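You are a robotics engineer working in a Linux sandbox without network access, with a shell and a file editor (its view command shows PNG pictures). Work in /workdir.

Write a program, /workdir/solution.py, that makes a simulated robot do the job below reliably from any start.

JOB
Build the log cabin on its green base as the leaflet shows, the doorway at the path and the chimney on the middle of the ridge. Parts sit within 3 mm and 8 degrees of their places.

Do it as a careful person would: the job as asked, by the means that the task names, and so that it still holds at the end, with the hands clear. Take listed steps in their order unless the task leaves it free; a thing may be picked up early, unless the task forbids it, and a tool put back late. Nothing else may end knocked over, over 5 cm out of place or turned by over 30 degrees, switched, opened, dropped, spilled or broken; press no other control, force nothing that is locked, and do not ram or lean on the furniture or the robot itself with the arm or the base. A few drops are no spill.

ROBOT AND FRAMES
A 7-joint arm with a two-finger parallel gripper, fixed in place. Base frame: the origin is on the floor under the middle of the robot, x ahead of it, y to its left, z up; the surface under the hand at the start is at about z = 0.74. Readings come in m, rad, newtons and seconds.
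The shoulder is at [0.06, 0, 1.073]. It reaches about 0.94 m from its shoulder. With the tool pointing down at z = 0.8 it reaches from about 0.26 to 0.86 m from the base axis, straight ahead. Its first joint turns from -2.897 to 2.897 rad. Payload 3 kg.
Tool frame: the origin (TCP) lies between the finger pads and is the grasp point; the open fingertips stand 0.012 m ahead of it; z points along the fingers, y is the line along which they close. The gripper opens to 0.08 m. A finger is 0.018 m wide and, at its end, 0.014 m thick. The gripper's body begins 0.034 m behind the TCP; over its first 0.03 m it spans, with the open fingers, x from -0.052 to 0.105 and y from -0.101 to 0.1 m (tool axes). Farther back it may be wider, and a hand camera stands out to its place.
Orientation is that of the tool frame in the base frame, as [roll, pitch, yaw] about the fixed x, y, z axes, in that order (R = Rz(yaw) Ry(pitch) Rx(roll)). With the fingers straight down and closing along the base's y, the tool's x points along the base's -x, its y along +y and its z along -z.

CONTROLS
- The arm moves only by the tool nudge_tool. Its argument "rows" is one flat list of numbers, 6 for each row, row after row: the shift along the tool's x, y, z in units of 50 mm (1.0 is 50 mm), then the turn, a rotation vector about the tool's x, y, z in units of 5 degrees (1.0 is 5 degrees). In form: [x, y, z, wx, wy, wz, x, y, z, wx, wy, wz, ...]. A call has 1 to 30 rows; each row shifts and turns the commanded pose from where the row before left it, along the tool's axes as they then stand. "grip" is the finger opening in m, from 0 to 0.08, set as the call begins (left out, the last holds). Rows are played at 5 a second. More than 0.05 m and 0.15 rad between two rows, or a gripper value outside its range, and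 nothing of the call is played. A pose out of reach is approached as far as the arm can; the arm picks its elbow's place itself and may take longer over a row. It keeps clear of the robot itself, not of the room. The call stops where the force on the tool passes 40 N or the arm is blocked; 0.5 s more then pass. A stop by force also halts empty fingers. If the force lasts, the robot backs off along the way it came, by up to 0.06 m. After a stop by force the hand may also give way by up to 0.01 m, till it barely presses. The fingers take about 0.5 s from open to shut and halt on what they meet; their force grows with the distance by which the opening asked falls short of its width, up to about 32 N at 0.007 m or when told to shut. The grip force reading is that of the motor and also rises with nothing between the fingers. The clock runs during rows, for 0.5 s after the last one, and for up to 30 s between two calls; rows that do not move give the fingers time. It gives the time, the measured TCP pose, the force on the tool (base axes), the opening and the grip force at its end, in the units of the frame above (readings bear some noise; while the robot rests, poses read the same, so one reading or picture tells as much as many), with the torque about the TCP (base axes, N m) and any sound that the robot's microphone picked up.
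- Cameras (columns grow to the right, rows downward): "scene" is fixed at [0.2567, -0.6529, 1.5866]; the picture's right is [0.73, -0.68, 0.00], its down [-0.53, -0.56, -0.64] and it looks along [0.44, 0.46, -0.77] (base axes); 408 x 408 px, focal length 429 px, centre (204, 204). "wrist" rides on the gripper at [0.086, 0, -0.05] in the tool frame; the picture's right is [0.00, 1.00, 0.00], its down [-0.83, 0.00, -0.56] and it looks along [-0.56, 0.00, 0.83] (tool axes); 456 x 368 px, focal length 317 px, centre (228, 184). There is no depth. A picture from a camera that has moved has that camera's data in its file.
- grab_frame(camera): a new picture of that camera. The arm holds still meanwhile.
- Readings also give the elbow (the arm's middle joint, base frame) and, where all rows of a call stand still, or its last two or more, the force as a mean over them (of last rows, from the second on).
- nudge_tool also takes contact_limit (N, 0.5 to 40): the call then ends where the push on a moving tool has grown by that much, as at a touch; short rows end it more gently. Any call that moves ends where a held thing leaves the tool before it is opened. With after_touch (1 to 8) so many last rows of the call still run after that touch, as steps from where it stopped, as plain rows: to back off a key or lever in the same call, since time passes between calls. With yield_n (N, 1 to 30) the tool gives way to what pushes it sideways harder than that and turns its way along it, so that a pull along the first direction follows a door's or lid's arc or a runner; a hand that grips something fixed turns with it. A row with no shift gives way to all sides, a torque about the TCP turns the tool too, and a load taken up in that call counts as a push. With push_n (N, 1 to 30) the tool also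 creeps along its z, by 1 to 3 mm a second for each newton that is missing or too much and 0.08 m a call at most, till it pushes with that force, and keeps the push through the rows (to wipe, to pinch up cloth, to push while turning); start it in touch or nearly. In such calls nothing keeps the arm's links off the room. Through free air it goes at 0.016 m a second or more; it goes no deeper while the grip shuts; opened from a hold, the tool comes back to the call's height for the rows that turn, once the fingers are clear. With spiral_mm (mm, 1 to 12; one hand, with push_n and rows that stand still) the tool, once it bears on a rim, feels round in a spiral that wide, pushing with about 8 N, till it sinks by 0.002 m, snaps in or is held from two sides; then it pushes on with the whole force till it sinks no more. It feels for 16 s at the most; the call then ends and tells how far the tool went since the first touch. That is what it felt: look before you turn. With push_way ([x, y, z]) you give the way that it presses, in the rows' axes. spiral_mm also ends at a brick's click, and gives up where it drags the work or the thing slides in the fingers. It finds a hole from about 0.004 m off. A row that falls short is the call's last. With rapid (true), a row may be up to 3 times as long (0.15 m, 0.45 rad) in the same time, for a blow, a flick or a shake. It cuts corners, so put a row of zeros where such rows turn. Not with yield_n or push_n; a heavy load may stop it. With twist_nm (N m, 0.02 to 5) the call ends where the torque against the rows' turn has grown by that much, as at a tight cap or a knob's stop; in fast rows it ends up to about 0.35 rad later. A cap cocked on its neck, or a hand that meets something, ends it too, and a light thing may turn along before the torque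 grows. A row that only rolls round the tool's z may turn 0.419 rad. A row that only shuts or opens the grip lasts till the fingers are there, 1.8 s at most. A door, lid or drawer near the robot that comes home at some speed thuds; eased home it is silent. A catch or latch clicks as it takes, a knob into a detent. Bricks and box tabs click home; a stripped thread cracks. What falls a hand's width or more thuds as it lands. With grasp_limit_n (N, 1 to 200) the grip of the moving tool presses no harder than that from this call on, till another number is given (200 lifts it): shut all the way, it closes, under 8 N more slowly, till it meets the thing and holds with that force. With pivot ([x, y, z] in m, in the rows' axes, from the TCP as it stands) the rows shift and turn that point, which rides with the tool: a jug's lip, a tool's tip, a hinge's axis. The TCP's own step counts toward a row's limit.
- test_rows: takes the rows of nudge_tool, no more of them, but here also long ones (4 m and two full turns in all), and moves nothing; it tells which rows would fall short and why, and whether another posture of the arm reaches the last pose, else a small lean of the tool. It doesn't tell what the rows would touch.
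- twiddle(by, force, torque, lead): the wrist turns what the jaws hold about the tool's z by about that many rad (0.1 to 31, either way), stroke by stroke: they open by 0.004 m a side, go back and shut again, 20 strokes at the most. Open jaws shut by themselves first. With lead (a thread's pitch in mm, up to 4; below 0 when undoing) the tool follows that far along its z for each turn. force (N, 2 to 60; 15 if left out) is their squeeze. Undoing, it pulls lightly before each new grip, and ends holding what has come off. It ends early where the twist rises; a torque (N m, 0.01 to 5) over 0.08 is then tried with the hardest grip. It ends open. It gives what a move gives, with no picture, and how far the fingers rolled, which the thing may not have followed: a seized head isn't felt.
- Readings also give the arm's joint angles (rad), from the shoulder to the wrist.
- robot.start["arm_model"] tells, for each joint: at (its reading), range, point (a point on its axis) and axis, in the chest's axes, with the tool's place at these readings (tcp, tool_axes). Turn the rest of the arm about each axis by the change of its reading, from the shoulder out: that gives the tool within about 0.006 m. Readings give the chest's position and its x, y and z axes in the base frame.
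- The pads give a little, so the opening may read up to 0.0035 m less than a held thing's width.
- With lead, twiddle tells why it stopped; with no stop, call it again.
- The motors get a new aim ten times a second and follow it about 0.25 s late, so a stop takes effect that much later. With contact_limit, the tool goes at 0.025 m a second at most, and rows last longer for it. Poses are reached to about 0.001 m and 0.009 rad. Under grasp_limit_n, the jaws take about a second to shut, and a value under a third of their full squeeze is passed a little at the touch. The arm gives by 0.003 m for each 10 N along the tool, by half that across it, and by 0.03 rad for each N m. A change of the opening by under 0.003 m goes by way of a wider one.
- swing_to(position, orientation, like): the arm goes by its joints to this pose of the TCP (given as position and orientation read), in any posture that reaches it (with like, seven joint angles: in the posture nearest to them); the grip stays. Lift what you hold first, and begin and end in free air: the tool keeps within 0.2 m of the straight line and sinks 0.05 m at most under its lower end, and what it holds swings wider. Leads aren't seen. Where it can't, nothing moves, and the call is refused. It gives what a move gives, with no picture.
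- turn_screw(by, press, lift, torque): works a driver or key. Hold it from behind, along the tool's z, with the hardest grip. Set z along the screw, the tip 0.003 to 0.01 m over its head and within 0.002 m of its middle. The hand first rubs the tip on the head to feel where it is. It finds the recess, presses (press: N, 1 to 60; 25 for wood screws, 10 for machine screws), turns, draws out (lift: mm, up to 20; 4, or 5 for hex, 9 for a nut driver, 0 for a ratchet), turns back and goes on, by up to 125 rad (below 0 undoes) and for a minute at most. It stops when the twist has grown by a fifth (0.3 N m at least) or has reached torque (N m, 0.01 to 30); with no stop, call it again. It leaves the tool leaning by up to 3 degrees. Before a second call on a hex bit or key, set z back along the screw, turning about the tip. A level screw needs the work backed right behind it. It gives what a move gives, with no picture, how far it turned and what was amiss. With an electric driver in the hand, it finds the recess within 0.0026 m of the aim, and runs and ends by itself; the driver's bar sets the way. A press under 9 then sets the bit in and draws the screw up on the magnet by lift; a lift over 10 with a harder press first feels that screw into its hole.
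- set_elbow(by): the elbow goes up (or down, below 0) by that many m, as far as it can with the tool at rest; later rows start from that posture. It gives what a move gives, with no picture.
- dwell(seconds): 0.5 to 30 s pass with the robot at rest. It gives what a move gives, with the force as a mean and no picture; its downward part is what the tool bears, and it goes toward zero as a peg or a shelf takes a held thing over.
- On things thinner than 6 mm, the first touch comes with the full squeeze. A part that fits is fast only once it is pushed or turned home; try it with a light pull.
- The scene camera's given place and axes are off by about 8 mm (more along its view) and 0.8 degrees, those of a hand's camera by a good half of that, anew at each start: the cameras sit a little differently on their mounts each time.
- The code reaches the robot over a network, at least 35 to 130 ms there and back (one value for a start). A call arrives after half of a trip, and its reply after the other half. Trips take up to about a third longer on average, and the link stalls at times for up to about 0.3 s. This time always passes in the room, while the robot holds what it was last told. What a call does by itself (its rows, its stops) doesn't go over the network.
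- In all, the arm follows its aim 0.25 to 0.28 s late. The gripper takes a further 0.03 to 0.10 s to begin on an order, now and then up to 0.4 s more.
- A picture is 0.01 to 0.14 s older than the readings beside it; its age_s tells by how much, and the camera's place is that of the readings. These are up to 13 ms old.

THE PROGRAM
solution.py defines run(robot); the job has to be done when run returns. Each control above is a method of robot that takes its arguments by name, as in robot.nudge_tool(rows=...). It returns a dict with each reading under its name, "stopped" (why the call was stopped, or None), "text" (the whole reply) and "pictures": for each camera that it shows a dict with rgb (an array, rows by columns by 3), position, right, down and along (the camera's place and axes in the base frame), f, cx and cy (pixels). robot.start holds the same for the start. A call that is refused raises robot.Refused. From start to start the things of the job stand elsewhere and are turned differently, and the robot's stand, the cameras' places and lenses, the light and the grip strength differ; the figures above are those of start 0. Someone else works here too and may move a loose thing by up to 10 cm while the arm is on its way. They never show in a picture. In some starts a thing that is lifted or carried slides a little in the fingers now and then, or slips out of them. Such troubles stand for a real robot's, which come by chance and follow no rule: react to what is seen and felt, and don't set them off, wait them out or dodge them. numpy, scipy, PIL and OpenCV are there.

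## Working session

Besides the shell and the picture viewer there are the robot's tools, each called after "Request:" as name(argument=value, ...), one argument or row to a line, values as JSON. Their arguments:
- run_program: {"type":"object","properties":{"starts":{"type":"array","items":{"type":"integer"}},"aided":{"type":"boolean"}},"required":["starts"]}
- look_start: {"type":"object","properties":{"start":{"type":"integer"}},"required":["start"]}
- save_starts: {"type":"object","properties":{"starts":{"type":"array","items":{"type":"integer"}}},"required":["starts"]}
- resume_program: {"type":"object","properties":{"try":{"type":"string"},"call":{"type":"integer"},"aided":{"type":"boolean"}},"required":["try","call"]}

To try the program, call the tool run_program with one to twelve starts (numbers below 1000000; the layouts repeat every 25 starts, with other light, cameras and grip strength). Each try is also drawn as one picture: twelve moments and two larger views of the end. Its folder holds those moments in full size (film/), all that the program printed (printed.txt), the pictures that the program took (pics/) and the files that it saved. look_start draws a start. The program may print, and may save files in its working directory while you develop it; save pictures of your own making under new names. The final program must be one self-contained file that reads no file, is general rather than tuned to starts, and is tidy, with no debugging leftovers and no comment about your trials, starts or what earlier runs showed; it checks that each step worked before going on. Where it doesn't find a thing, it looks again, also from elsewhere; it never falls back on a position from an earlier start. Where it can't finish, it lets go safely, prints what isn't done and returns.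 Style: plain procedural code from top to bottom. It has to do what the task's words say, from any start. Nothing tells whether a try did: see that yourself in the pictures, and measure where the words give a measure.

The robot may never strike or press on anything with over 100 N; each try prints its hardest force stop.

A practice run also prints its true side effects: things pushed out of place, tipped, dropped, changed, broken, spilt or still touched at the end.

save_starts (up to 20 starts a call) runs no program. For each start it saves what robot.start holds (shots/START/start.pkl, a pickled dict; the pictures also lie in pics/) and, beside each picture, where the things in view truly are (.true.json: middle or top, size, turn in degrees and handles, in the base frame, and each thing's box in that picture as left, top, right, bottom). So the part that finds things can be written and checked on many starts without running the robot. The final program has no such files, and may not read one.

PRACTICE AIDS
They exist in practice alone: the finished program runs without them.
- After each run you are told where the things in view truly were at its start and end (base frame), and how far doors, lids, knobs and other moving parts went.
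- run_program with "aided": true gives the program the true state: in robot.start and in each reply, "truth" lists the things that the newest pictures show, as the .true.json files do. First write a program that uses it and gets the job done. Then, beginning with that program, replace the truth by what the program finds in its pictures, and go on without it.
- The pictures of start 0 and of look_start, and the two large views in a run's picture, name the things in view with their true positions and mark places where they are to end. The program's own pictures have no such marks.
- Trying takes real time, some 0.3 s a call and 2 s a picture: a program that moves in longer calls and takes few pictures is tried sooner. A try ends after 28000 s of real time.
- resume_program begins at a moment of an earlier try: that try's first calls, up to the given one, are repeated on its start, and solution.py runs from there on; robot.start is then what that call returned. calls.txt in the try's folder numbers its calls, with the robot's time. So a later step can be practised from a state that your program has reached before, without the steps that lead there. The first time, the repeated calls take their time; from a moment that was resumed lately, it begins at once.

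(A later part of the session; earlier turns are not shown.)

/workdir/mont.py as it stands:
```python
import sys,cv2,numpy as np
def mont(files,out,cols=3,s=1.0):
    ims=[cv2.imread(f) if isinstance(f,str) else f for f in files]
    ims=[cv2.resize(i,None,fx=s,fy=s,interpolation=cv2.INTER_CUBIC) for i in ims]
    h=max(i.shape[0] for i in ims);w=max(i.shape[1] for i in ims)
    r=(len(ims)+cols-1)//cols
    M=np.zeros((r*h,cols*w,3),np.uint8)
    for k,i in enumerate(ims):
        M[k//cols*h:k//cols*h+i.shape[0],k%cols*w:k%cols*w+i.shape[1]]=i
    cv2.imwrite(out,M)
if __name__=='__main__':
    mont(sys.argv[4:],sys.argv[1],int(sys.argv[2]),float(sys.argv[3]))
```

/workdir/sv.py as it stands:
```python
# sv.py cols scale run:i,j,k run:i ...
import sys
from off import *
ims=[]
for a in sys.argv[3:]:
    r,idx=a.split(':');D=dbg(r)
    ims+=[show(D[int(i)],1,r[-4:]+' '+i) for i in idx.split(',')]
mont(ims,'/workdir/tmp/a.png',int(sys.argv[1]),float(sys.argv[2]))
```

```bash
cd /workdir && cp -r src tmp/src_038 && grep -H -E "FORCE|REFUSED|CRASH|WRONG" runs/038*/log.txt | cut -c1-330; grep -H "^END" runs/038*/log.txt | cut -c1-330
```

```text
runs/038_start77/log.txt:   FORCE 723.4 stopped in row 17: the force on the tool passed its limit at 40 N (the readings are from after the stop); the commanded pose is now the measured one [-1.6, -0.6, 4.2] [771.6 -264.2 766.7]
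runs/038_start80/log.txt:   FORCE 817.8 stopped in row 20: the force on the tool passed its limit at 40 N (the readings are from after the stop); the commanded pose is now the measured one [-1.1, 0.5, 0.4] [417.1 -494.9 781.3]
runs/038_start91/log.txt:   FORCE 749.9 stopped in row 10: the force on the tool passed its limit at 40 N (the readings are from after the stop); the commanded pose is now the measured one [-0.5, 0.0, 0.6] [772.4 466.7 769.5]
runs/038_start77/log.txt:END 1083.8 side 0.32 [-0.4 -2.6 -0.] 0.1 | side 0.36 [-0.9 -2.1 -0.] 0.4 | gabl 0.72 [0.6 -0.2 0.8] 0.7 | gabl 0.57 [1.2 -0.7 0.4] 0.2 | roof 0.75 [-0.3 0.1 0.5] 0.5 | roof 0.78 [0.2 1.2 -0.3] 0.5 | chim 0.64 [0.1 0.9 0.2] 0.3
runs/038_start79/log.txt:END 921.4 side 0.32 [1.5 -2.6 -0.3] 0.2 | side 0.22 [0.3 2.5 -0.4] 1.8 | gabl 0.64 [-0.4 -0.2 0.4] 0.3 | gabl 0.64 [-0.5 -0.1 0.1] 0.4 | roof 0.69 [0.4 -0.8 -0.3] 0.3 | roof 0.75 [1.3 -0.1 0.3] 0.4 | chim 0.79 [0.3 -1.1 0.2] 1.1
runs/038_start80/log.txt:END 977.0 side 0.30 [-1.2 -3. -0.2] 0.2 | side 0.32 [-1.1 1.9 -0.9] 2.0 | gabl 0.69 [-1.1 0.9 0.3] 0.2 | gabl 0.63 [-0.6 1.3 0.1] 0.4 | roof 0.72 [0.1 -1.1 -0.5] 0.2 | roof 0.74 [0.6 -0.4 0.6] 0.5 | chim 0.70 [0.4 0.6 0.2] 1.5
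runs/038_start86/log.txt:END 1674.6 side 0.32 [-1. -2.7 -0.4] 0.2 | side 0.29 [-0.5 2.7 0.] 2.0 | gabl 0.68 [-0.1 0.2 0.] 0.4 | gabl 0.70 [-0.5 0.4 0.1] 0.3 | roof 0.75 [-0.1 -0.7 0.1] 0.2 | roof 0.76 [-0.5 0. 0.2] 0.2 | chim 0.70 [-0.8 -0.3 0.3] 0.7
runs/038_start89/log.txt:END 841.2 side 0.26 [-0.3 -3. -0.1] 0.0 | side 0.24 [-0.3 3. 0.1] 1.6 | gabl 0.71 [0.8 -0.2 0.1] 0.1 | gabl 0.57 [1.2 0.6 -0.] 0.5 | roof 0.72 [0. 0.5 0.3] 0.2 | roof 0.73 [0.3 1.1 -0.5] 0.3 | chim 0.70 [1.4 -0.1 0.1] 1.6
runs/038_start91/log.txt:END 1295.4 side 0.15 [0. -4.4 -0.2] 0.7 | side 0.20 [-2.8 -3.8 -0.1] 3.7 | gabl 0.59 [-0. -1.3 0.1] 0.4 | gabl 0.50 [-0.6 -0.5 0.] 0.4 | roof 0.70 [0.5 -0.4 -0.2] 0.6 | roof 0.68 [0.7 -0.1 0.2] 1.0 | chim 0.56 [0.7 -0.2 -0.1] 0.9
runs/038_start92/log.txt:END 1110.3 side 0.21 [1.1 -2.3 0.1] 0.1 | side 0.25 [0.2 2.3 -0.4] 1.2 | gabl 0.63 [-0.7 0.1 1.] 0.6 | gabl 0.51 [-0. 0.2 0.5] 0.1 | roof 0.72 [1.1 -1. 0.] 0.3 | roof 0.66 [0.5 0.6 0.6] 0.5 | chim 0.44 [0.4 -0.2 0.5] 0.6
runs/038_start93/log.txt:END 928.3 side 0.16 [-1.5 -2.5 -0.] 1.4 | side 0.00 [-0.9 0.2 -0.] 0.2 | gabl 0.71 [-0.6 0.3 0.9] 0.2 | gabl 0.58 [0.2 -0.2 0.3] 0.4 | roof 0.73 [0.3 -0.6 -0.] 0.6 | roof 0.71 [0.1 0.2 0.1] 0.4 | chim 0.69 [0.3 -0.1 0.2] 0.2
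runs/038_start95/log.txt:END 927.7 side 0.36 [0.5 -2.3 -0.6] 0.3 | side 0.23 [0.6 3.2 -0.4] 0.6 | gabl 0.63 [0.2 0.1 0.6] 0.7 | gabl 0.58 [0.3 0. 0.4] 0.2 | roof 0.67 [1.1 -0.3 0.] 0.2 | roof 0.69 [0.8 0.6 0.1] 0.8 | chim 0.56 [0.5 0.8 0.3] 0.6
runs/038_start97/log.txt:END 863.6 side 0.42 [-0.2 -2.5 -0.1] 0.5 | side 0.28 [-0.6 3.6 -0.4] 2.2 | gabl 0.65 [0.3 -0.5 -0.1] 0.3 | gabl 0.60 [-0. -0.2 -0.2] 0.2 | roof 0.74 [0.8 -0.1 -0.] 0.3 | roof 0.76 [1.1 0.4 -0.] 0.5 | chim 0.74 [0.4 1. 0.1] 0.4
runs/038_start98/log.txt:END 748.6 side 0.44 [-0.1 -3.3 -0.9] 0.4 | side 0.28 [-0.5 2.6 -0.1] 2.6 | gabl 0.63 [-0.3 0.6 -0.] 0.2 | gabl 0.61 [-0.4 0.2 -0.3] 0.4 | roof 0.72 [-0. -0.6 -0.2] 0.1 | roof 0.72 [0.8 -0.2 0.1] 0.4 | chim 0.58 [-0.1 -0.8 -0.1] 0.6
runs/038_start99/log.txt:END 970.9 side 0.26 [-0.6 -3.1 -0.] 0.2 | side 0.24 [-0.3 -1.7 0.9] 0.5 | gabl 0.59 [0.1 0.3 0.3] 0.2 | gabl 0.53 [-0.1 0.3 0.2] 0.6 | roof 0.66 [0.4 -0.3 -0.2] 0.2 | roof 0.65 [0. 0.4 0.2] 0.5 | chim 0.64 [0.5 0.1 0.2] 0.6
```

```bash
cd /workdir && for s in 77 80 91; do echo == $s; grep -n -B9 -A6 "FORCE" runs/038_start$s/log.txt | cut -c1-220; done
```

```text
== 77
288-   seat [-0.11 -0.49 0.85 -0.32 0.2 -0.03] [0.1, 0.3, 1.3] 0.0143 es on the row's line, as far along as the tool got
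289-~   centred [-0.11 -0.49 -0.3 -0.32 0.2 -0.03]
290-~   SHORT [0.1 0.2 -0.2 2.1 -0.1 0.9 -1.4] [626.4 -58.6 995.6] 
291-~   75 check [0.4 -0.2 0.1 -0.1 0.3 -0.1] 0.69
292-~   75 check [0.9 -0.7 0.3 0.5 0.3 0.] 0.64
293-   75 check [-0.3 -1. -0. -0.2 0. -0.1] 0.88
294-15 gable t 696.4 from [789.2 -183.5 759.5] [0.01 0.78 0.62] stroke [-15.5 -58. 0.] [0. 0. -1.]
295-~   SHORT [-0.1 1. -0.3 1.2 0.3 1. -0.2] [782.6 -212.3 831.4] 
296-   76 close [0.1 -0.2 -0.2 -0. 0. -0.3] 0.8
297:   FORCE 723.4 stopped in row 17: the force on the tool passed its limit at 40 N (the readings are from after the stop); the commanded pose is now the measured one [-1.6, -0.6, 4.2] [771.6 -264.2 766.7]
298-   stroke [1.7 4.5 -17.1] [-1.6, -0.6, 4.2] stopped in row 17: the force on the tool passed its limit at
299-~   SHORT [-0.1 0.8 -0.3 1.1 0.2 1.4 -0.1] [737.5 -230.5 952.3] 
300-   77 search
301-~   SHORT [-0.1 0.8 -0.2 1.1 -0.2 1.3 -1.3] [764. -262. 971.8] 
302-   78 search
303-   seen gable [775.8 -204. 747.5] 0.83
== 80
346-   seat [-0.05 -0.65 0.72 0.26 -0.12 0.21] [0.6, -0.4, 0.4] 0.0121 es on the row's line, as far along as the tool got
347-~   centred [0.3 -0.18 -0.26 0.2 -0.28 0.17]
348-~   SHORT [0. 0.2 -0.2 2. -0.1 0.9 -1.5] [623.5 -118.8 1006.1] 
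349-~   94 check [-0.7 1.9 -0.1 0.3 0.3 0.2] 0.67
350-~   94 check [0.5 -1. -0.3 0.3 -0.1 -0.6] 0.85
351-   94 check [0.4 -0.4 0.6 -0.1 -0.4 -0.1] 0.81
352-18 chimney t 798.8 from [484.5 -514.6 755.1] [0.01 1. 0.03] stroke [-135.2 36.2 0.] [0. 0. -1.]
353-~   SHORT [-0.4 0.7 -0.5 1.7 0.5 0.8 -0.3] [481.6 -513.9 833.7] 
354-   95 close [0.1 -0.4 -0.3 0.2 0.2 -0.4] 0.87
355:   FORCE 817.8 stopped in row 20: the force on the tool passed its limit at 40 N (the readings are from after the stop); the commanded pose is now the measured one [-1.1, 0.5, 0.4] [417.1 -494.9 781.3]
356-   stroke [67.6 -16.6 -1.2] [-1.1, 0.5, 0.4] stopped in row 20: the force on the tool passed its limit at
357-~   SHORT [-0.4 0.4 -0.7 1.9 0.2 1.2 -0.2] [340. -464.9 954.1] 
358-   96 search
359-~   elbow [-0.4 0.4 -0.7 1.9 0.2 1.2 -0.2] [340. -464.9 954.1] 822.1
360-~   elbow [-0.6 0.3 -0.5 1.9 0.1 1.2 -0.2] [340.4 -465.5 953.7] 823.4
361-~   SHORT [-0.6 0.2 -0.4 2.1 -0.3 0.9 -1.3] [331.3 -488.2 972.3] 
== 91
270-   stroke [61.9 0.9 -14.6] [0.1, -0.4, 2.0] stopped in row 23: the force on the tool changed by as much 
271-~   SHORT [0.7 0.8 -0.3 1.1 0.2 1.4 -0.] [663. 384.4 951.7] 
272-   68 search
273-~   SHORT [0.7 0.8 -0.1 1.1 -0.2 1.3 -1.3] [703.7 382.9 972.3] 
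274-   69 search
275-   seen side log [822.1 409.8 747.] 0.78
276-13 side log t 710.4 from [822.1 409.8 747.] [0.01 1. 0.] stroke [-135.2 -36.2 0.] [0.4 0.41 -0.82]
277-~   SHORT [0.5 1.1 0.1 1.3 0.4 0.2 -0.6] [762.9 446.6 808.] 
278-   70 close [0.1 0.6 -0.5 0.1 -0.3 -0.4] 0.68
279:   FORCE 749.9 stopped in row 10: the force on the tool passed its limit at 40 N (the readings are from after the stop); the commanded pose is now the measured one [-0.5, 0.0, 0.6] [772.4 466.7 769.5]
280-   stroke [123.4 34. -0.6] [-0.5, 0.0, 0.6] stopped in row 10: the force on the tool passed its limit at
281-~   SHORT [0.7 0.9 -0.2 0.9 0.2 1.6 -0.] [672.9 365.5 951.9] 
282-   71 search
283-~   SHORT [0.7 0.7 -0.2 1.3 -0.2 1.2 -1.3] [693.6 352.8 973.1] 
284-   72 search
285-   seen side log [819.3 411.7 747.9] 0.81
```

```bash
cd /workdir && cat src/60_plan.py; for s in 91 86; do ./lg.sh 038_start$s | cut -c1-230 | head -40; done
```

```text
# ---------------------------------------------------------------- choosing the next move

HOVER = 50 * MM     # the hand takes its close look from this far back
MOST_LEAN = 58 * DEG
BY_ENDS = turn(z=np.pi / 2)


def lean(poses):
    """Angle between the fingers and straight down."""
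    return np.arccos(np.clip(-poses[..., 2, 2], -1, 1))


def both_ways(*angles):
    return sorted({sign * angle for angle in angles for sign in (1, -1)})


def along(*offsets, z=0):
    return [(x, 0, z) for x in offsets]


SQUARE = [(pitch, 0) for pitch in both_ways(0, 10, 20, 30, 40, 45, 50)]
ASKEW = list(product(both_ways(0, 20, 30), both_ways(8, 15, 21)))
STEEP = [(pitch, 0) for pitch in both_ways(60, 90, 125, 135, 180)]


def grasps(kind, frame, width, centres, depths, leans, cost=0):
    """Tool poses on a part. The fingers close along the frame's y; the first centre and depth are the best.

    A grasp is steady enough to build with if it is square, nearly upright, and shows the camera the part's end.
    The slack is what a grasp needs in extra opening where it is askew.
    """
    found, shape = [], SHAPES[kind]
    for centre, depth, (pitch, roll) in product(centres, depths, leans):
        square = shift(*np.array(centre) * MM) @ frame @ turn(y=pitch * DEG) @ shift(z=depth * MM) @ DOWN
        x, _, z = apply(inverse(square), shape["samples"][:, 0]).T
        covered = TIP - z[abs(x) < 9 * MM].min()
        pose = square @ shift(z=TIP - covered / 2) @ turn(x=roll * DEG) @ shift(z=covered / 2 - TIP)
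        slack = covered * np.sin(abs(roll) * DEG)
        room = [min(outside(solid, apply(pose, points)).min() for solid in shape["hull"])
                for points in (HAND_BODY, finger_points((width + 5) * MM + slack))]
        x, _, z = apply(inverse(pose), shape["corners"]).T
        if room[0] > 10 * MM and room[1] > 0.5 * MM and covered > (3.9 + width / 2 * np.sin(abs(roll) * DEG)) * MM:
            found.append({"pose": pose, "square": square, "width": width * MM, "slack": slack,
                          "steady": cost == roll == 0 and lean(pose) < 21 * DEG and (x + 0.07 * z).max() < 78 * MM,
                          "cost": cost + np.linalg.norm(np.subtract(centre, centres[0])) / 25
                          + abs(depth - depths[0]) / 4 + abs(pitch) / 15 + abs(roll) / 5})
    return found


GRASPS = {
    "side log": grasps("side log", UPRIGHT, 14, along(-20, -35, -50, 0, 20, 50, 80), (6, 9, 12, 14.5), SQUARE + ASKEW)
    + grasps("side log", ON_SIDE, 19, along(-20, -50, 0, 20, 50), (8, 11, 14.5), SQUARE + ASKEW),
    "end log": grasps("end log", UPRIGHT, 14, along(0, -10, 10, -20, 20, -50, 50), (6, 9, 12, 14.5), SQUARE + ASKEW)
    + grasps("end log", ON_SIDE, 19, along(0, -10, 10, -20, 20), (8, 11, 14.5), SQUARE + ASKEW),
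    "door log": grasps("door log", BY_ENDS, 42, along(0), (6, 8, 11, 14.5), SQUARE + STEEP)
    + grasps("door log", UPRIGHT, 14, along(0, -14, 14), (6, 9, 12), SQUARE + ASKEW + STEEP, cost=2)
    + grasps("door log", ON_SIDE, 19, along(-14, 14), (8, 11), SQUARE + ASKEW, cost=4),
    "gable": grasps("gable", UPRIGHT, 14, along(0) + along(-20, 20, z=-6) + along(-40, 40, z=-10), (7, 12, 17),
                    SQUARE + ASKEW)
    + grasps("gable", ON_SIDE, APEX, along(0), (12, 10, 15), SQUARE + ASKEW),
    "roof panel": grasps("roof panel", UPRIGHT, 13, along(-28, -45, 0, 25, 50, -70, 70, z=5), (7, 9.5, 12, 14),
                         SQUARE + ASKEW)
    + grasps("roof panel", OVERTURNED @ BY_ENDS, 11, along(55.5, z=-8.5), (11.2,), [(10, 0), (-10, 0)])
    + grasps("roof panel", OVERTURNED @ BY_ENDS, 11, along(55.5, z=-15.2), (11,), [(80, 0), (-80, 0)]),
    "chimney": grasps("chimney", BY_ENDS, 27, along(0, z=14), (3, 7), SQUARE + ASKEW + STEEP)
    + grasps("chimney", UPRIGHT, 30, along(0, z=14), (3, 7), SQUARE + ASKEW + STEEP)
    + grasps("chimney", BY_ENDS, 24, along(0, z=-10), (5, 8), STEEP, cost=1)
    + grasps("chimney", UPRIGHT, 28, along(0, z=-14), (5, 8), STEEP, cost=1),
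}

# The ways to set a part down for a better grasp, the most helpful first. From a slight tilt it rights itself.
HELPFUL_LIES = {
    "side log": [UPRIGHT, ON_END, ON_SIDE],
    "end log": [UPRIGHT, ON_END, ON_SIDE],
    "door log": [UPRIGHT, turn(x=15 * DEG), ON_SIDE, ON_END],
    "gable": [UPRIGHT],
    "roof panel": [UPRIGHT, turn(x=70 * DEG)],
    "chimney": [UPRIGHT, turn(x=10 * DEG), turn(y=10 * DEG), ON_SIDE, ON_END, OVERTURNED],
}

# Parts that cannot be righted from lying flat are first propped like this on the edge of a board (y points off it).
PROPPED = {
    "gable": shift(0, 16.5 * MM, -BOARD * MM) @ turn(x=62 * DEG) @ shift(0, 7.1 * MM, APEX / 2 * MM),
    "roof panel": shift(0, 18 * MM, -BOARD * MM) @ turn(x=136 * DEG) @ shift(0, 32.3 * MM, 1.5 * MM),
}


def hand_fits(world, pose, opening, part):
    """Whether the hand can come to this pose and leave it again, and has not failed there before."""
    way = [pose @ shift(z=-back) for back in (0, HOVER / 2, HOVER)]
    return (all(reachable(world, step) for step in way)
            and all(clearance(world, apply(step, finger_points(opening)) + (0, 0, MM), part) > 1.4 * MM
                    and clearance(world, apply(step, HAND_BODY), part) > 4 * MM for step in way)
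            and all(abs(apply(pose, HAND_BODY) - apply(failed, HAND_BODY)).max() > 8 * MM for failed in world["failed"]))


def best_access(world, part, poses, grasp, gaps):
    """The easiest way to have the grasp on the part at one of the poses: cost, pose and opening."""
    options = [(np.inf, None, None)]
    for pose in (pose @ alike for pose in poses for alike in part["shape"]["alike"]):
        if lean(pose @ grasp["pose"]) < MOST_LEAN:
            stretch, twist = arm_posture(world, pose @ grasp["pose"])[:2]
            cost = ramp(stretch, 0.67, 0.71) + ramp(abs(twist - 45 * DEG), 90 * DEG, 150 * DEG)
            for rank, opening in enumerate(grasp["width"] + grasp["slack"] + np.array(gaps) * MM):
                if cost + 0.5 * rank < options[-1][0] and hand_fits(world, pose @ grasp["pose"], opening, part):
                    options.append((cost + 0.5 * rank, pose, opening))
    return options[-1]


def within_reach(world, part, pose, choices):
    """Those of the grasps with which the arm reaches the part at this pose, with the hand above the table. Cheapest first."""
    tools = (pose @ np.array(part["shape"]["alike"]))[:, None] @ np.array([grasp["pose"] for grasp in choices])
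    heights = tools[..., 2, :3] @ HAND_BODY.T + tools[..., 2, 3:]
    possible = reachable(world, tools) & (lean(tools) < MOST_LEAN) & (heights.min(-1) > world["table"])
    return sorted(compress(choices, possible.any(0)), key=lambda grasp: grasp["cost"])


def taking(world, part, pose, grasp):
    return best_access(world, part, [pose], grasp, (5,) if grasp["slack"] else (20, 12, 7))


def best_move(world, parts, goals, choices):
    """The easiest way to bring one of the parts to one of the goals with one of the grasps, or None."""
    best, least = None, np.inf
    for grasp in sorted(choices, key=lambda grasp: grasp["cost"]):
        if grasp["cost"] >= least:
            break
        for part in parts:
            coming, start, opening = taking(world, part, part["pose"], grasp)
            if grasp["cost"] + coming < least:
                leaving, goal, _ = best_access(world, part, goals, grasp, (4,) if grasp["slack"] else (8,))
                if grasp["cost"] + coming + leaving < least:
                    least = grasp["cost"] + coming + leaving
                    best = {"part": part, "grasp": grasp, "start": start, "opening": opening, "goal": goal, "final": False}
    return best


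def free_spots(world, part):
    """Level places with room for the part and the hand, the best first."""
    spots = apply(world["leaflet"]["pose"], grid(np.arange(-0.48, -0.1, 0.02), np.arange(-0.4, 0.38, 0.02), (0,)))
    spots[:, 2] = ground(world, spots)
    taken = np.vstack([apply(thing["pose"], thing["shape"]["samples"][::9, 0])
                       for thing in [world["base"]] + others(world["loose"], part)])
    room = np.linalg.norm(spots[:, None, :2] - taken[:, :2], axis=2).min(1) - part["shape"]["radius"]
    room = np.minimum(room, 0.08)
    for angle in np.arange(12) * np.pi / 6:
        rim = spots + apply(turn(z=angle), (part["shape"]["radius"] + 8 * MM, 0, 0))
        room[abs(ground(world, rim) - spots[:, 2]) > MM] -= 0.02
    costs = (0.08 * np.linalg.norm(spots - part["pose"][:3, 3], axis=1) - room
             + 0.3 * np.maximum(abs(np.linalg.norm(spots[:, :2], axis=1) - 0.58) - 0.08, 0))
    chosen = []
    for spot in spots[np.argsort(costs)]:
        if len(chosen) < 4 and all(np.linalg.norm(spot - other) > 0.08 for other in chosen):
            chosen.append(spot)
    return chosen


def spare_poses(world, part, lie):
    """The part in this lie on the free spots, turned every way, those across the arm's line first."""
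    yaws = (np.array(sorted(np.arange(-180, 180, 22.5), key=abs)) - 90) * DEG
    return [level_pose(world, part["shape"], spot, heading(spot) + yaw, lie) for spot in free_spots(world, part) for yaw in yaws]


def plan_aside(world, part, lies):
    """A move that brings the part to a free spot, in the first of the lies from which it can be righted. Or None."""
    takes = [grasp for grasp in within_reach(world, part, part["pose"], GRASPS[part["kind"]])
             if taking(world, part, part["pose"], grasp)[2]]
    later = dict(world, loose=others(world["loose"], part))
    for rank, lie in enumerate(lies if takes else []):
        for goal in spare_poses(world, part, lie):
            move = best_move(world, [part], [goal], within_reach(world, part, goal, takes))
            if move and (lie[2, 2] > 0.3 or plan_aside(later, dict(part, pose=goal), lies[:rank])):
                return move
    return None


def plan_raise(world, part):
    """A stroke in which the pad of one finger tips a leaning gable on to its foot, or None."""
    pose = max((part["pose"] @ alike for alike in part["shape"]["alike"]), key=lambda pose: pose[2, 1])
    tilt = np.arctan2(pose[2, 1], pose[2, 2])
    if part["kind"] != "gable" or not 20 * DEG < tilt < 72 * DEG:
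        return None
    hinge = pose @ shift(0, -7.1 * MM, -APEX / 2 * MM)
    arc = [apply(hinge @ turn(x=-angle), (0, 0, APEX * MM)) for angle in np.arange(0, tilt - 12 * DEG, 3 * DEG)]
    upright = hinge @ turn(x=-tilt)
    back = -5 * MM * upright[:3, 1]
    for roll, flip in product((12, 0), (0, np.pi)):
        hand = upright @ turn(x=roll * DEG) @ shift(0, WIDE_OPEN / 2, TIP - 4 * MM) @ turn(z=flip) @ DOWN
        path = [shift(*point - hinge[:3, 3]) @ hand for point in [arc[0] + back] + arc + [arc[-1] + back]]
        if all(hand_fits(world, tool, WIDE_OPEN, part) for tool in (path[0], path[-2])):
            return {"part": part, "path": path, "opening": WIDE_OPEN, "options": {"contact_limit": 8}}
    return None


def plan_righting(world, part):
    return plan_aside(world, part, HELPFUL_LIES[part["kind"]]) or plan_raise(world, part)


def plan_prop(world, part):
    """A move that props a fallen part on the nearest edge of a board from where it can be righted, or None."""
    if part["kind"] not in PROPPED:
        return None
    goals = [board["pose"] @ turn(z=side * np.pi / 2) @ shift(offset, board["shape"]["corners"][:, 1 - side % 2].max())
             @ PROPPED[part["kind"]] for board, side, offset in product(world["boards"], range(4), (0, -0.05, 0.05))]
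    for goal in sorted(goals, key=lambda goal: gap_between(goal, part["pose"])[0]):
        if clearance(world, apply(shift(z=5 * MM) @ goal, part["shape"]["samples"][::5, 0]), part) > 2 * MM:
            move = best_move(world, [part], [goal], GRASPS[part["kind"]])
            if move and plan_righting(dict(world, loose=others(world["loose"], part)), dict(part, pose=goal)):
                return move
    return None


def drag_ways(world, part):
    """Ways that are free for points of the part: strain, point, way and the pose that the part ends in.

    The part turns about the point where it meets something; the sharper that turn, the greater the strain.
    """
    around = others([world["leaflet"], world["workbench"]] + world["loose"] + world["built"], part)
    shape, found = part["shape"], []
    end = max(shape["corners"][:, 0].max() - 20 * MM, 0)
    for offset, angle in product(sorted(both_ways(0, 0.6 * end, end), key=abs), np.arange(0, 360, 15) * DEG):
        point, yaw, strain = apply(part["pose"], (offset, 0, 0)), 0, 0
        for count in range(1, 15):
            way = apply(turn(z=angle), (count * 10 * MM, 0, 0))
            for veer in (0, 3, -3, 7, -7, 12, -12):
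                pose = shift(*point + way) @ turn(z=(yaw + veer) * DEG) @ shift(*-point) @ part["pose"]
                points = apply(pose, shape["samples"][::3, 0])
                if (ground(world, points, around) - points[:, 2]).max() < 6 * MM:
                    break
            else:
                break
            yaw, strain = yaw + veer, strain + (veer / 12) ** 4
            if count % 2 == 0:
                found.append((strain, point, way, resting(world, shape, resting(world, shape, pose, around), around)))
    return found


def pressing_pose(world, part, point, way):
    """A tool pose with the shut fingertips on the part over the point, from which they can go the way. Or None."""
    for pitch, yaw in product((0, 20, 35, -20, -35, -45), (0, 15, -15, 30, -30, 60, -60, 90, -90, 120, 150, 180)):
        tool = turn(z=heading(point) + yaw * DEG) @ turn(y=-pitch * DEG) @ DOWN
        tool = shift(*point - apply(tool, (9 * MM * np.sign(pitch), 0, TIP))) @ tool
        if reachable(world, tool) and reachable(world, shift(*way) @ tool):
            tips = apply(tool, finger_points(0))
            tool = shift(z=(ground(world, tips, [part]) - tips[:, 2]).max()) @ tool
            if all(hand_fits(world, shift(*share * way) @ tool, 0, part) for share in (0, 1, 0.5)):
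                return tool
    return None


def plan_drag(world, part):
    """A stroke in which the fingertips draw the part towards a free spot, to where it is easy to grasp. Or None."""
    target = free_spots(world, part)[0]
    ways = [(round(strain / 2 + np.linalg.norm(pose[:3, 3] - target) / 0.05, 1), point, way, pose)
            for strain, point, way, pose in drag_ways(world, part)]
    best, least = None, np.inf
    for cost, point, way, pose in sorted(ways, key=lambda entry: entry[0]):
        ends = [pose, shift(*-way * 10 * MM / np.linalg.norm(way)) @ pose]
        cost += next((grasp["cost"] for grasp in within_reach(world, part, pose, GRASPS[part["kind"]])
                      if cost + grasp["cost"] < least - 0.5 and all(taking(world, part, end, grasp)[2] for end in ends)), 100)
        tool = pressing_pose(world, part, point, way) if cost < least else None
        if tool is not None:
            least = cost
            best = {"part": part, "path": [tool] * 6 + straight(tool, shift(*way) @ tool, 5.1 * MM), "opening": 0,
                    "options": {"push_n": 4, "push_way": (-tool[2, :3]).tolist(), "contact_limit": 15}}
    return best


def distance_between(first, second, lift=0.0):
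    """Least distance from the first thing, lifted by so much, to the second."""
    points = apply(inverse(second["pose"]) @ shift(z=lift) @ first["pose"], first["shape"]["samples"][:, 0])
    return min(outside(solid, points).min() for solid in second["shape"]["hull"])


def uncovered(world, parts):
    """Those of the parts that have no loose part lying on them."""
    return [part for part in parts
            if all(distance_between(part, other, 10 * MM) > -3 * MM for other in others(world["loose"], part))]


def plan_move(world):
    """The next move: the next part to its place, or else one that makes room for that. None if there is none."""
    kind, place = STEPS[len(world["built"])]
    site = make_thing("site", world["base"]["pose"])
    in_the_way = [part for part in world["loose"] if distance_between(part, site) < 0]
    wanted = in_the_way or [part for part in world["loose"] if part["kind"] == kind]
    if len(in_the_way) < 2 and all(part["kind"] == kind for part in wanted):
        steady = [grasp for grasp in GRASPS[kind] if grasp["steady"]]
        move = best_move(world, uncovered(world, wanted), [world["base"]["pose"] @ place], steady)
        if move:
            return dict(move, final=True)
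    crowding = [part for part in world["loose"]
                if any(distance_between(part, other) < 30 * MM for other in others(wanted, part))]
    for part in uncovered(world, wanted + crowding + (world["built"][-1:] if in_the_way else [])):
        move = plan_righting(world, part) or plan_prop(world, part)
        if move:
            return move
    for part in uncovered(world, wanted + crowding):
        move = plan_drag(world, part)
        if move:
            return move
    return None
cal [0. 0. 0. 0. 0. 0. 0.82 0.86 0.81 0.77 0.82 0.75] 0 survey
found 19 mount [-0.2 3.5 0.6 -0.4 0. -0.3] [706.3 18.5 764.3]
0d t60 (638,169): c1=80 c2=80 h3=56 S4.6 R3.9 R-0.0 k4=75
3s t182 (647,312): c13=75 c14=85 h15=68 S3.2 R-0.4 k16=72
5d t261 (746,182): c21=72 c22=72 h23=62 S2.8 R-0.6 k24=67
6d t295 (802,158): c25=78 c26=79 h27=47 S3.8 R0.1 k28=68
7e t330 (646,-179): c29=87 c30=87 SHORT [-0. 0.7 -0.1 1.7 0.1 0.8 -1.7] [729.8 -71.2 850.2] stopped in row 9: the held thing left th DROPPED 347.8 [729.3 -78.1 876.2] 0.0001 ?31 ?32 seen end log [647.1 -177.9 758.3] 0.77 k33=56(4/
7e t366 (490,-146): c35=89 c36=91 h37=63 S-0.3 k38=61 k39=61
8s t414 (602,313): c40=81 c41=84 SHORT [0.4 0.5 -0.2 2. 0.1 0.7 -0.5] [668.1 107.7 867.2] stopped in row 13: the held thing left t DROPPED 436.8 [666.3 111.3 892.3] 0.0 ?42 ?43 seen side log [641.9 234.5 759.2] 0.8 k44=60 k45=62
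11e t569 (692,-178): c58=86 c59=82 h60=63 S-0.2 k61=65 k62=63
12s t605 (641,234): c63=77 c64=86 h65=66(4/5) S-0.4 k66=67
13s t647 (836,404) up0.0,1.0*: c67=75 stroke [61.9 0.9 -14.6] [0.1, -0.4, 2.0] stopped in row 23: the force on the tool changed by as much ?68 ?69 seen side log [822.1 409.8 747.] 0.78
13s t710 (822,409) up0.0,1.0*: c70=68 FORCE 749.9 stopped in row 10: the force on the tool passed its limit at 40 N (the readings are from after the stop); the commanded pose is now the measured one [-0.5, 0.0, 0.6] [772.4 466.7 7
13s t759 (819,411) up0.0,1.0*: c73=69 stroke [-0.2 0.9 -7.9] [2.0, 0.9, 3.3] ?74 ?75 seen side log [817.4 421. 747.2] 0.84
13s t811 (817,421) up0.0,1.0*: c76=64 stroke [1. -0.3 -6.6] [2.1, 1.3, 3.7] ?77 ?78 seen side log [771.1 444.8 749.5] 0.78
13s t868 (771,444)*: c79=88 aside h80=80(2/13) h81=88 S-0.3 ?82 ?83 seen side log [434.1 378.3 750.2] 0.8
16r t1026 (693,-309): c96=94 c97=88 SHORT [-0.1 0.8 -0.4 1.7 0.4 0.7 -0.7] [665.4 -309.2 798.] stopped in row 1: the held thing left th DROPPED 1044.0 [664.7 -308.9 821.4] 0.0002 ?98 ?99 seen roof panel [690. -308.7 761.1] 0.81 k1
16r t1066 (690,-308): c102=94 c103=90 SHORT [-0.1 0.6 -0.4 1.7 0.3 1. -0.6] [666. -301.6 936.5] stopped in row 8: the held thing left th DROPPED 1087.6 [663.5 -305.9 960.] 0.0001 ?104 ?105 seen roof panel [657.7 -314.1 761.3] 0.83
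17r t1149 (664,-466): c112=68 c113=79 h114=75 S0.7 k115=78 k116=80
18c t1198 (489,-393) up0.0,1.0*: c117=78 c118=66 aside h119=73 h120=80 S0.3 ?121 ?122 seen chimney [493.4 -381.9 762.6] 0.81
END 1295.4 side 0.15 [0. -4.4 -0.2] 0.7 | side 0.20 [-2.8 -3.8 -0.1] 3.7 | gabl 0.59 [-0. -1.3 0.1] 0.4 | gabl 0.50 [-0.6 -0.5 0.] 0.4 | roof 0.70 [0.5 -0.4 -0.2] 0.6 | roof 0.68 [0.7 -0.1 0.2] 1.0 | chim 0.56 [0.7 -0.2 -0.1] 0.9
cal [0. 0. 0.03 0.56 0.74 0.53 0.85 0.91 0.27 0. 0.02 0.02]
cal [0. 0. 0. 0.03 0. 0. 0.87 0.87 0.84 0.85 0.83 0.79] 0 survey
found 19 mount [7.4 -0.9 -7.9 -0.2 0.2 0.1] [609.7 -14.1 764.4]
0d t90 (711,162): c1=81 c2=74 h3=63 S3.7 R0.1 k4=79
1d t153 (613,180): c5=88 c6=78 h7=61 S3.5 R0.2 k8=81
13s t567 (820,321) up0.0,1.0*: c53=82 stroke [1.1 -1.2 0.] [0.3, 1.0, 3.2] ?54 ?55 seen side log [845.9 276.2 748.1] 0.83
13s t622 (845,276) up0.0,1.0*: c56=73 stroke [0.3 -1.6 -0.] [0.1, -2.8, 3.4] ?57 ?58 seen side log [855.6 289.6 748.7] 0.88
13s t677 (855,289) up-0.0,1.0*: c59=86 stroke [-0.68 0.48 -0.14] [-1.0, 1.1, 3.0] ?60 ?61 seen side log [856.7 271.8 747.8] 0.83
13s t731 (856,271) up0.0,1.0*: c62=82 stroke [-0.13 0.23 -0.3] [1.1, 1.4, 4.0] ?63 ?64 seen side log [857.4 268.5 748.] 0.84
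13s t785 (857,268) up-0.0,1.0*: c65=81 stroke [-0.36 -0.44 -0.28] [-0.4, -0.5, 5.0] ?66 ?67 seen side log [859.3 277.8 747.8] 0.88
13s t839 (859,277) up0.0,1.0*: c68=82 stroke [-0.03 0.57 0.05] [0.4, 1.5, 3.1] ?69 ?70 seen side log [859.7 266.9 747.6] 0.85
13s t889 (859,266) up0.0,1.0*: c71=76 stroke [0.5 -1.2 -0.2] [-0.7, -0.8, 5.0] ?72 ?73 seen side log [861.5 277.2 748.5] 0.89
13s t945 (861,277) up-0.0,1.0*: c74=64 stroke [-0.97 0.58 -0.12] [-0.8, 1.7, 3.5] ?75 ?76 seen side log [851.2 241.7 748.3] 0.83
13s t1001 (851,241) up0.0,1.0*: c77=68 stroke [1.7 -1.4 -0.3] [-1.1, -1.4, 4.7] ?78 ?79 seen side log [854.5 253.4 747.8] 0.87
13s t1052 (854,253) up0.0,1.0*: c80=72 stroke [-0.9 1.6 -0.1] [-0.6, -1.4, 5.9] ?81 ?82 seen side log [857. 268.1 747.9] 0.93
13s t1108 (857,268) up0.0,1.0*: c83=73 stroke [-0.6 -0.77 -0.14] [-0.8, -2.1, 5.4] ?84 ?85 seen side log [860.6 280. 748.3] 0.9
13s t1167 (860,280) up0.0,1.0*: c86=81 stroke [0.75 0.12 -0.18] [-2.4, 0.0, 2.8] ?87 ?88 seen side log [832.6 328.8 747.7] 0.86
13s t1222 (832,328) up0.0,1.0*: c89=89 aside h90=81 h91=91 S-0.2 ?92 ?93 seen side log [637.3 242.6 756.4] 0.8
13s t1266 (637,242) up0.0,1.0*: c94=77(2/1) c95=82 aside h96=72 h97=71(2/0) S0.1 ?98 ?99 leaning side log 0.34 0.43 [-0.23 0.02 0.97] miss side log [645.4 321.2 743.] 0.43 leaning side log 0.34 0.43 [-0.23 0.02 0.97] miss side log
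13s t1314 (631,243) up1.0,-0.0*: c100=82 c101=83 aside h102=59 h103=76 S1.6 ?104 ?105 seen side log [637.8 243.3 759.1] 0.8
14g t1406 (379,-262): c110=88 c111=87 h112=92 S0.4 k113=91 k114=87
16r t1492 (695,-320): c119=88 c120=90 h121=89 S0.2 k122=85 k123=81
17r t1533 (593,-489)*: c124=90 stroke [0.7 -0.62 0.25] [0.4, 0.2, 3.9] ?125 ?126 seen roof panel [467.4 -455.6 753.9] 0.84
17r t1584 (467,-455): c127=93 c128=95 h129=89(4/3) S0.7 k130=87
END 1674.6 side 0.32 [-1. -2.7 -0.4] 0.2 | side 0.29 [-0.5 2.7 0.] 2.0 | gabl 0.68 [-0.1 0.2 0.] 0.4 | gabl 0.70 [-0.5 0.4 0.1] 0.3 | roof 0.75 [-0.1 -0.7 0.1] 0.2 | roof 0.76 [-0.5 0. 0.2] 0.2 | chim 0.70 [-0.8 -0.3 0.3] 0.7
```

```bash
cd /workdir && grep -E "^13 side" runs/038_start86/log.txt | cut -c1-220; cat tmp/t10.py; cat off.py | head -60; python3 sv.py 3 1 038_start86:53,54,56,57,86,87
```

```text
13 side log t 567.6 from [820.4 321.9 747.5] [0. 1. 0.] stroke [30. -52. 0.] [0.34 0.04 -0.94]
13 side log t 622.7 from [845.9 276.2 748.1] [0. 1. 0.] stroke [10. 17.3 0.] [0.34 0. -0.94]
13 side log t 677.4 from [855.6 289.6 748.7] [-0. 1. -0.] stroke [0. -40. 0.] [0.54 0.18 -0.82]
13 side log t 731.6 from [856.7 271.8 747.8] [0. 1. -0.] stroke [0. -20. -0.] [0.55 0.17 -0.82]
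13 side log t 785.6 from [857.4 268.5 748.] [-0. 1. -0.01] stroke [5.2 19.3 0.] [0.57 0.02 -0.82]
13 side log t 839.6 from [859.3 277.8 747.8] [0. 1. -0.] stroke [0. -20. 0.] [0.56 -0.12 -0.82]
13 side log t 889.7 from [859.7 266.9 747.6] [0. 1. -0.] stroke [5.2 19.3 -0.] [0.56 -0.13 -0.82]
13 side log t 945.7 from [861.5 277.2 748.5] [-0. 1. 0.] stroke [0. -60. 0.] [0.34 -0.01 -0.94]
13 side log t 1001.2 from [851.2 241.7 748.3] [0. 1. -0.] stroke [10. 17.3 -0.] [0.54 0.2 -0.82]
13 side log t 1052.4 from [854.5 253.4 747.8] [0. 1. -0.01] stroke [5.2 19.3 0.] [0.55 0.16 -0.82]
13 side log t 1108.9 from [857. 268.1 747.9] [0. 1. -0.01] stroke [5.2 19.3 0.] [0.55 0.17 -0.82]
13 side log t 1167.9 from [860.6 280. 748.3] [0. 1. -0.01] stroke [-30. 52. 0.] [0.55 0.18 -0.82]
13 side log t 1222.2 from [832.6 328.8 747.7] [0. 1. -0.01] grasp [-24.9 -13.5 1.2] [0.34 0.93 -0.14] 25 [0. -1. 0.] False
13 side log t 1266.8 from [637.3 242.6 756.4] [0. 1. 0.02] grasp [60.3 -10.3 0.] [-0.71 0.71 -0.] 39 [1. 0. -0.] False
13 side log t 1314.6 from [631.8 243.2 839.9] [1. -0. -0.] grasp [55.8 0. 6.9] [-0.64 0. -0.77] 34 [0. 0. 1.] False
13 side log t 1369.5 from [637.8 243.3 759.1] [-0. -0.03 1.] grasp [-20. 0. 6.] [0. 0. -1.] 34 [-0. -0. 1.] True
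import sys;sys.path.insert(0,'/workdir')
from off import *
for a in sys.argv[1:]:
    r,i=a.split(':');i=int(i)
    D=dbg(r);w=world_of(D,i);d=D[i]
    part=min(w['loose'],key=lambda t:gap_between(t['pose'],d['part']['pose'])[0]);t=time.time()
    m=plan_drag(w,part)
    print(a,part['kind'],part['pose'][:3,3],round(heading(part['pose'][:3,0])/DEG),m and (apply(inverse(part['pose']),m['path'][0][:3,3])/MM,(m['path'][-1]-m['path'][0])[:3,3]/MM,m['path'][0][:3,2]),round(time.time()-t))
import pickle,json,time,glob
from core import *
from mont import mont
np.set_printoptions(precision=2,suppress=True,linewidth=170)
U=np.repeat([MM,DEG],3)
class Rb: pass
def bright(rgb,g=0.65): return (255*(rgb[:,:,::-1]/255.)**g).astype(np.uint8)
def fat(v,cast):
    v=dict(v);v['smooth']=cv2.GaussianBlur(v['rgb'].astype(np.float32),(0,0),0.6);v['maps']=colour_maps(v['rgb'],cast)
    v['light']=l=np.log(v['smooth'].mean(2)+15);v['slopes']=np.dstack([cv2.Sobel(l,-1,1,0),cv2.Sobel(l,-1,0,1)])/8;return v
def load(s,run='011'):
    d=pickle.load(open(f'runs/{run}_start{s}/data.pkl','rb'))
    r=Rb();r.start=d['start'];w=new_world(r);w['mount']=d['mount'];w['base']['pose']=d['base'];w['table']=d['base'][2,3]-.024
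    return w,[fat(v,w['cast']) for v in d['cal']],[fat(v,w['cast']) for v in d['sur']]
def draw(v,things,s=2,hiders=()):
    im=cv2.resize(bright(v['rgb']),None,fx=s,fy=s,interpolation=cv2.INTER_CUBIC)
    for t in things:
        idx,px,n,rim=outline(t.get('shape') or SHAPES[t['kind']],t['pose'],v,hiders)
        for u,r in zip(px,rim): cv2.circle(im,tuple(np.round(((u+.5)*s-.5)*8).astype(int)),5,(255,255,0) if r else (255,0,255),-1,cv2.LINE_AA,3)
    return im
def truth(s):
    T={}
    for c in('scene','wrist'):
        for x in json.load(open(f'shots/{s%25}/pics/000_{c}.true.json'))['things']: T[tuple(x['centre'])]=x
    return list(T.values())
STARTS=[2,4,5,7,8,15,16,19,21,24]
def dbg(run):
    D=[]
    with open(f'/workdir/runs/{run}/dbg.pkl' if run!='fake' else '/workdir/tmp/fake/dbg.pkl','rb') as f:
        while True:
            try: D.append(pickle.load(f))
            except EOFError: return D
def full(t): return dict({'doubted':False,**t},shape=t.get('shape') or SHAPES[t['kind']])
def show(d,s=1,label=''):
    im=draw(d['view'],[d['part']] if d['part'] and d['tag']!='end' else [],s);cv2.putText(im,f"{label} {d['tag']}",(3,14),0,.5,(255,255,255),1);return im
def world_of(D,i):
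    d=D[i];return dict(cast=d['cast'],mount=d['mount'],base=make_thing('base',d['base']),leaflet=make_thing('leaflet',d['leaflet']),built=[full(t) for t in d['built']],loose=[full(t) for t in d['loose']],boards=D[0]['boards'],shoulder=d['shoulder'],lens=d['lens'],table=d['table'],tool=None,aim=None,workbench=make_thing('workbench',d.get('workbench')),held=None,hold=d.get('hold'),failed=[],doubt=None)
```

View /workdir/tmp/a.png

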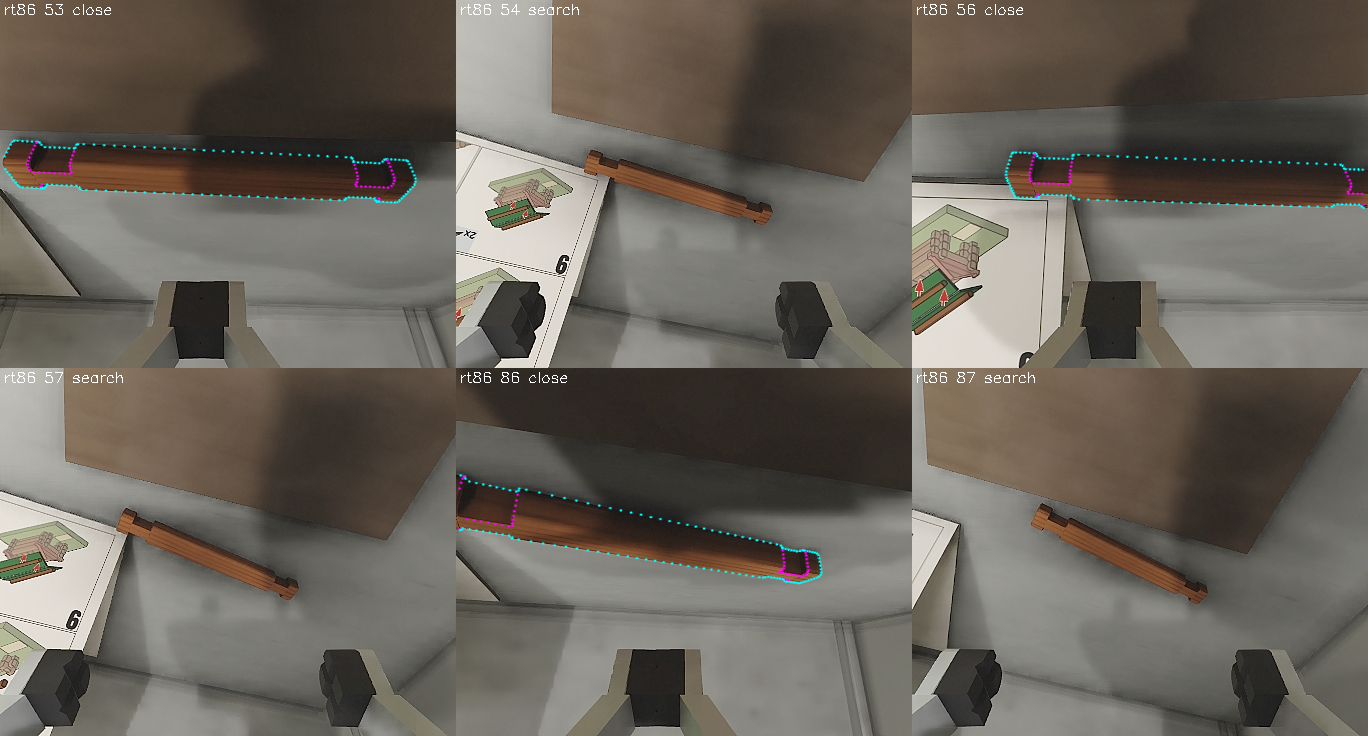

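```bash
cd /workdir && python3 sv.py 3 1 038_start77:76,77,78 038_start80:95,96,97 038_start91:70,71,72
```

```text
(no output)
```

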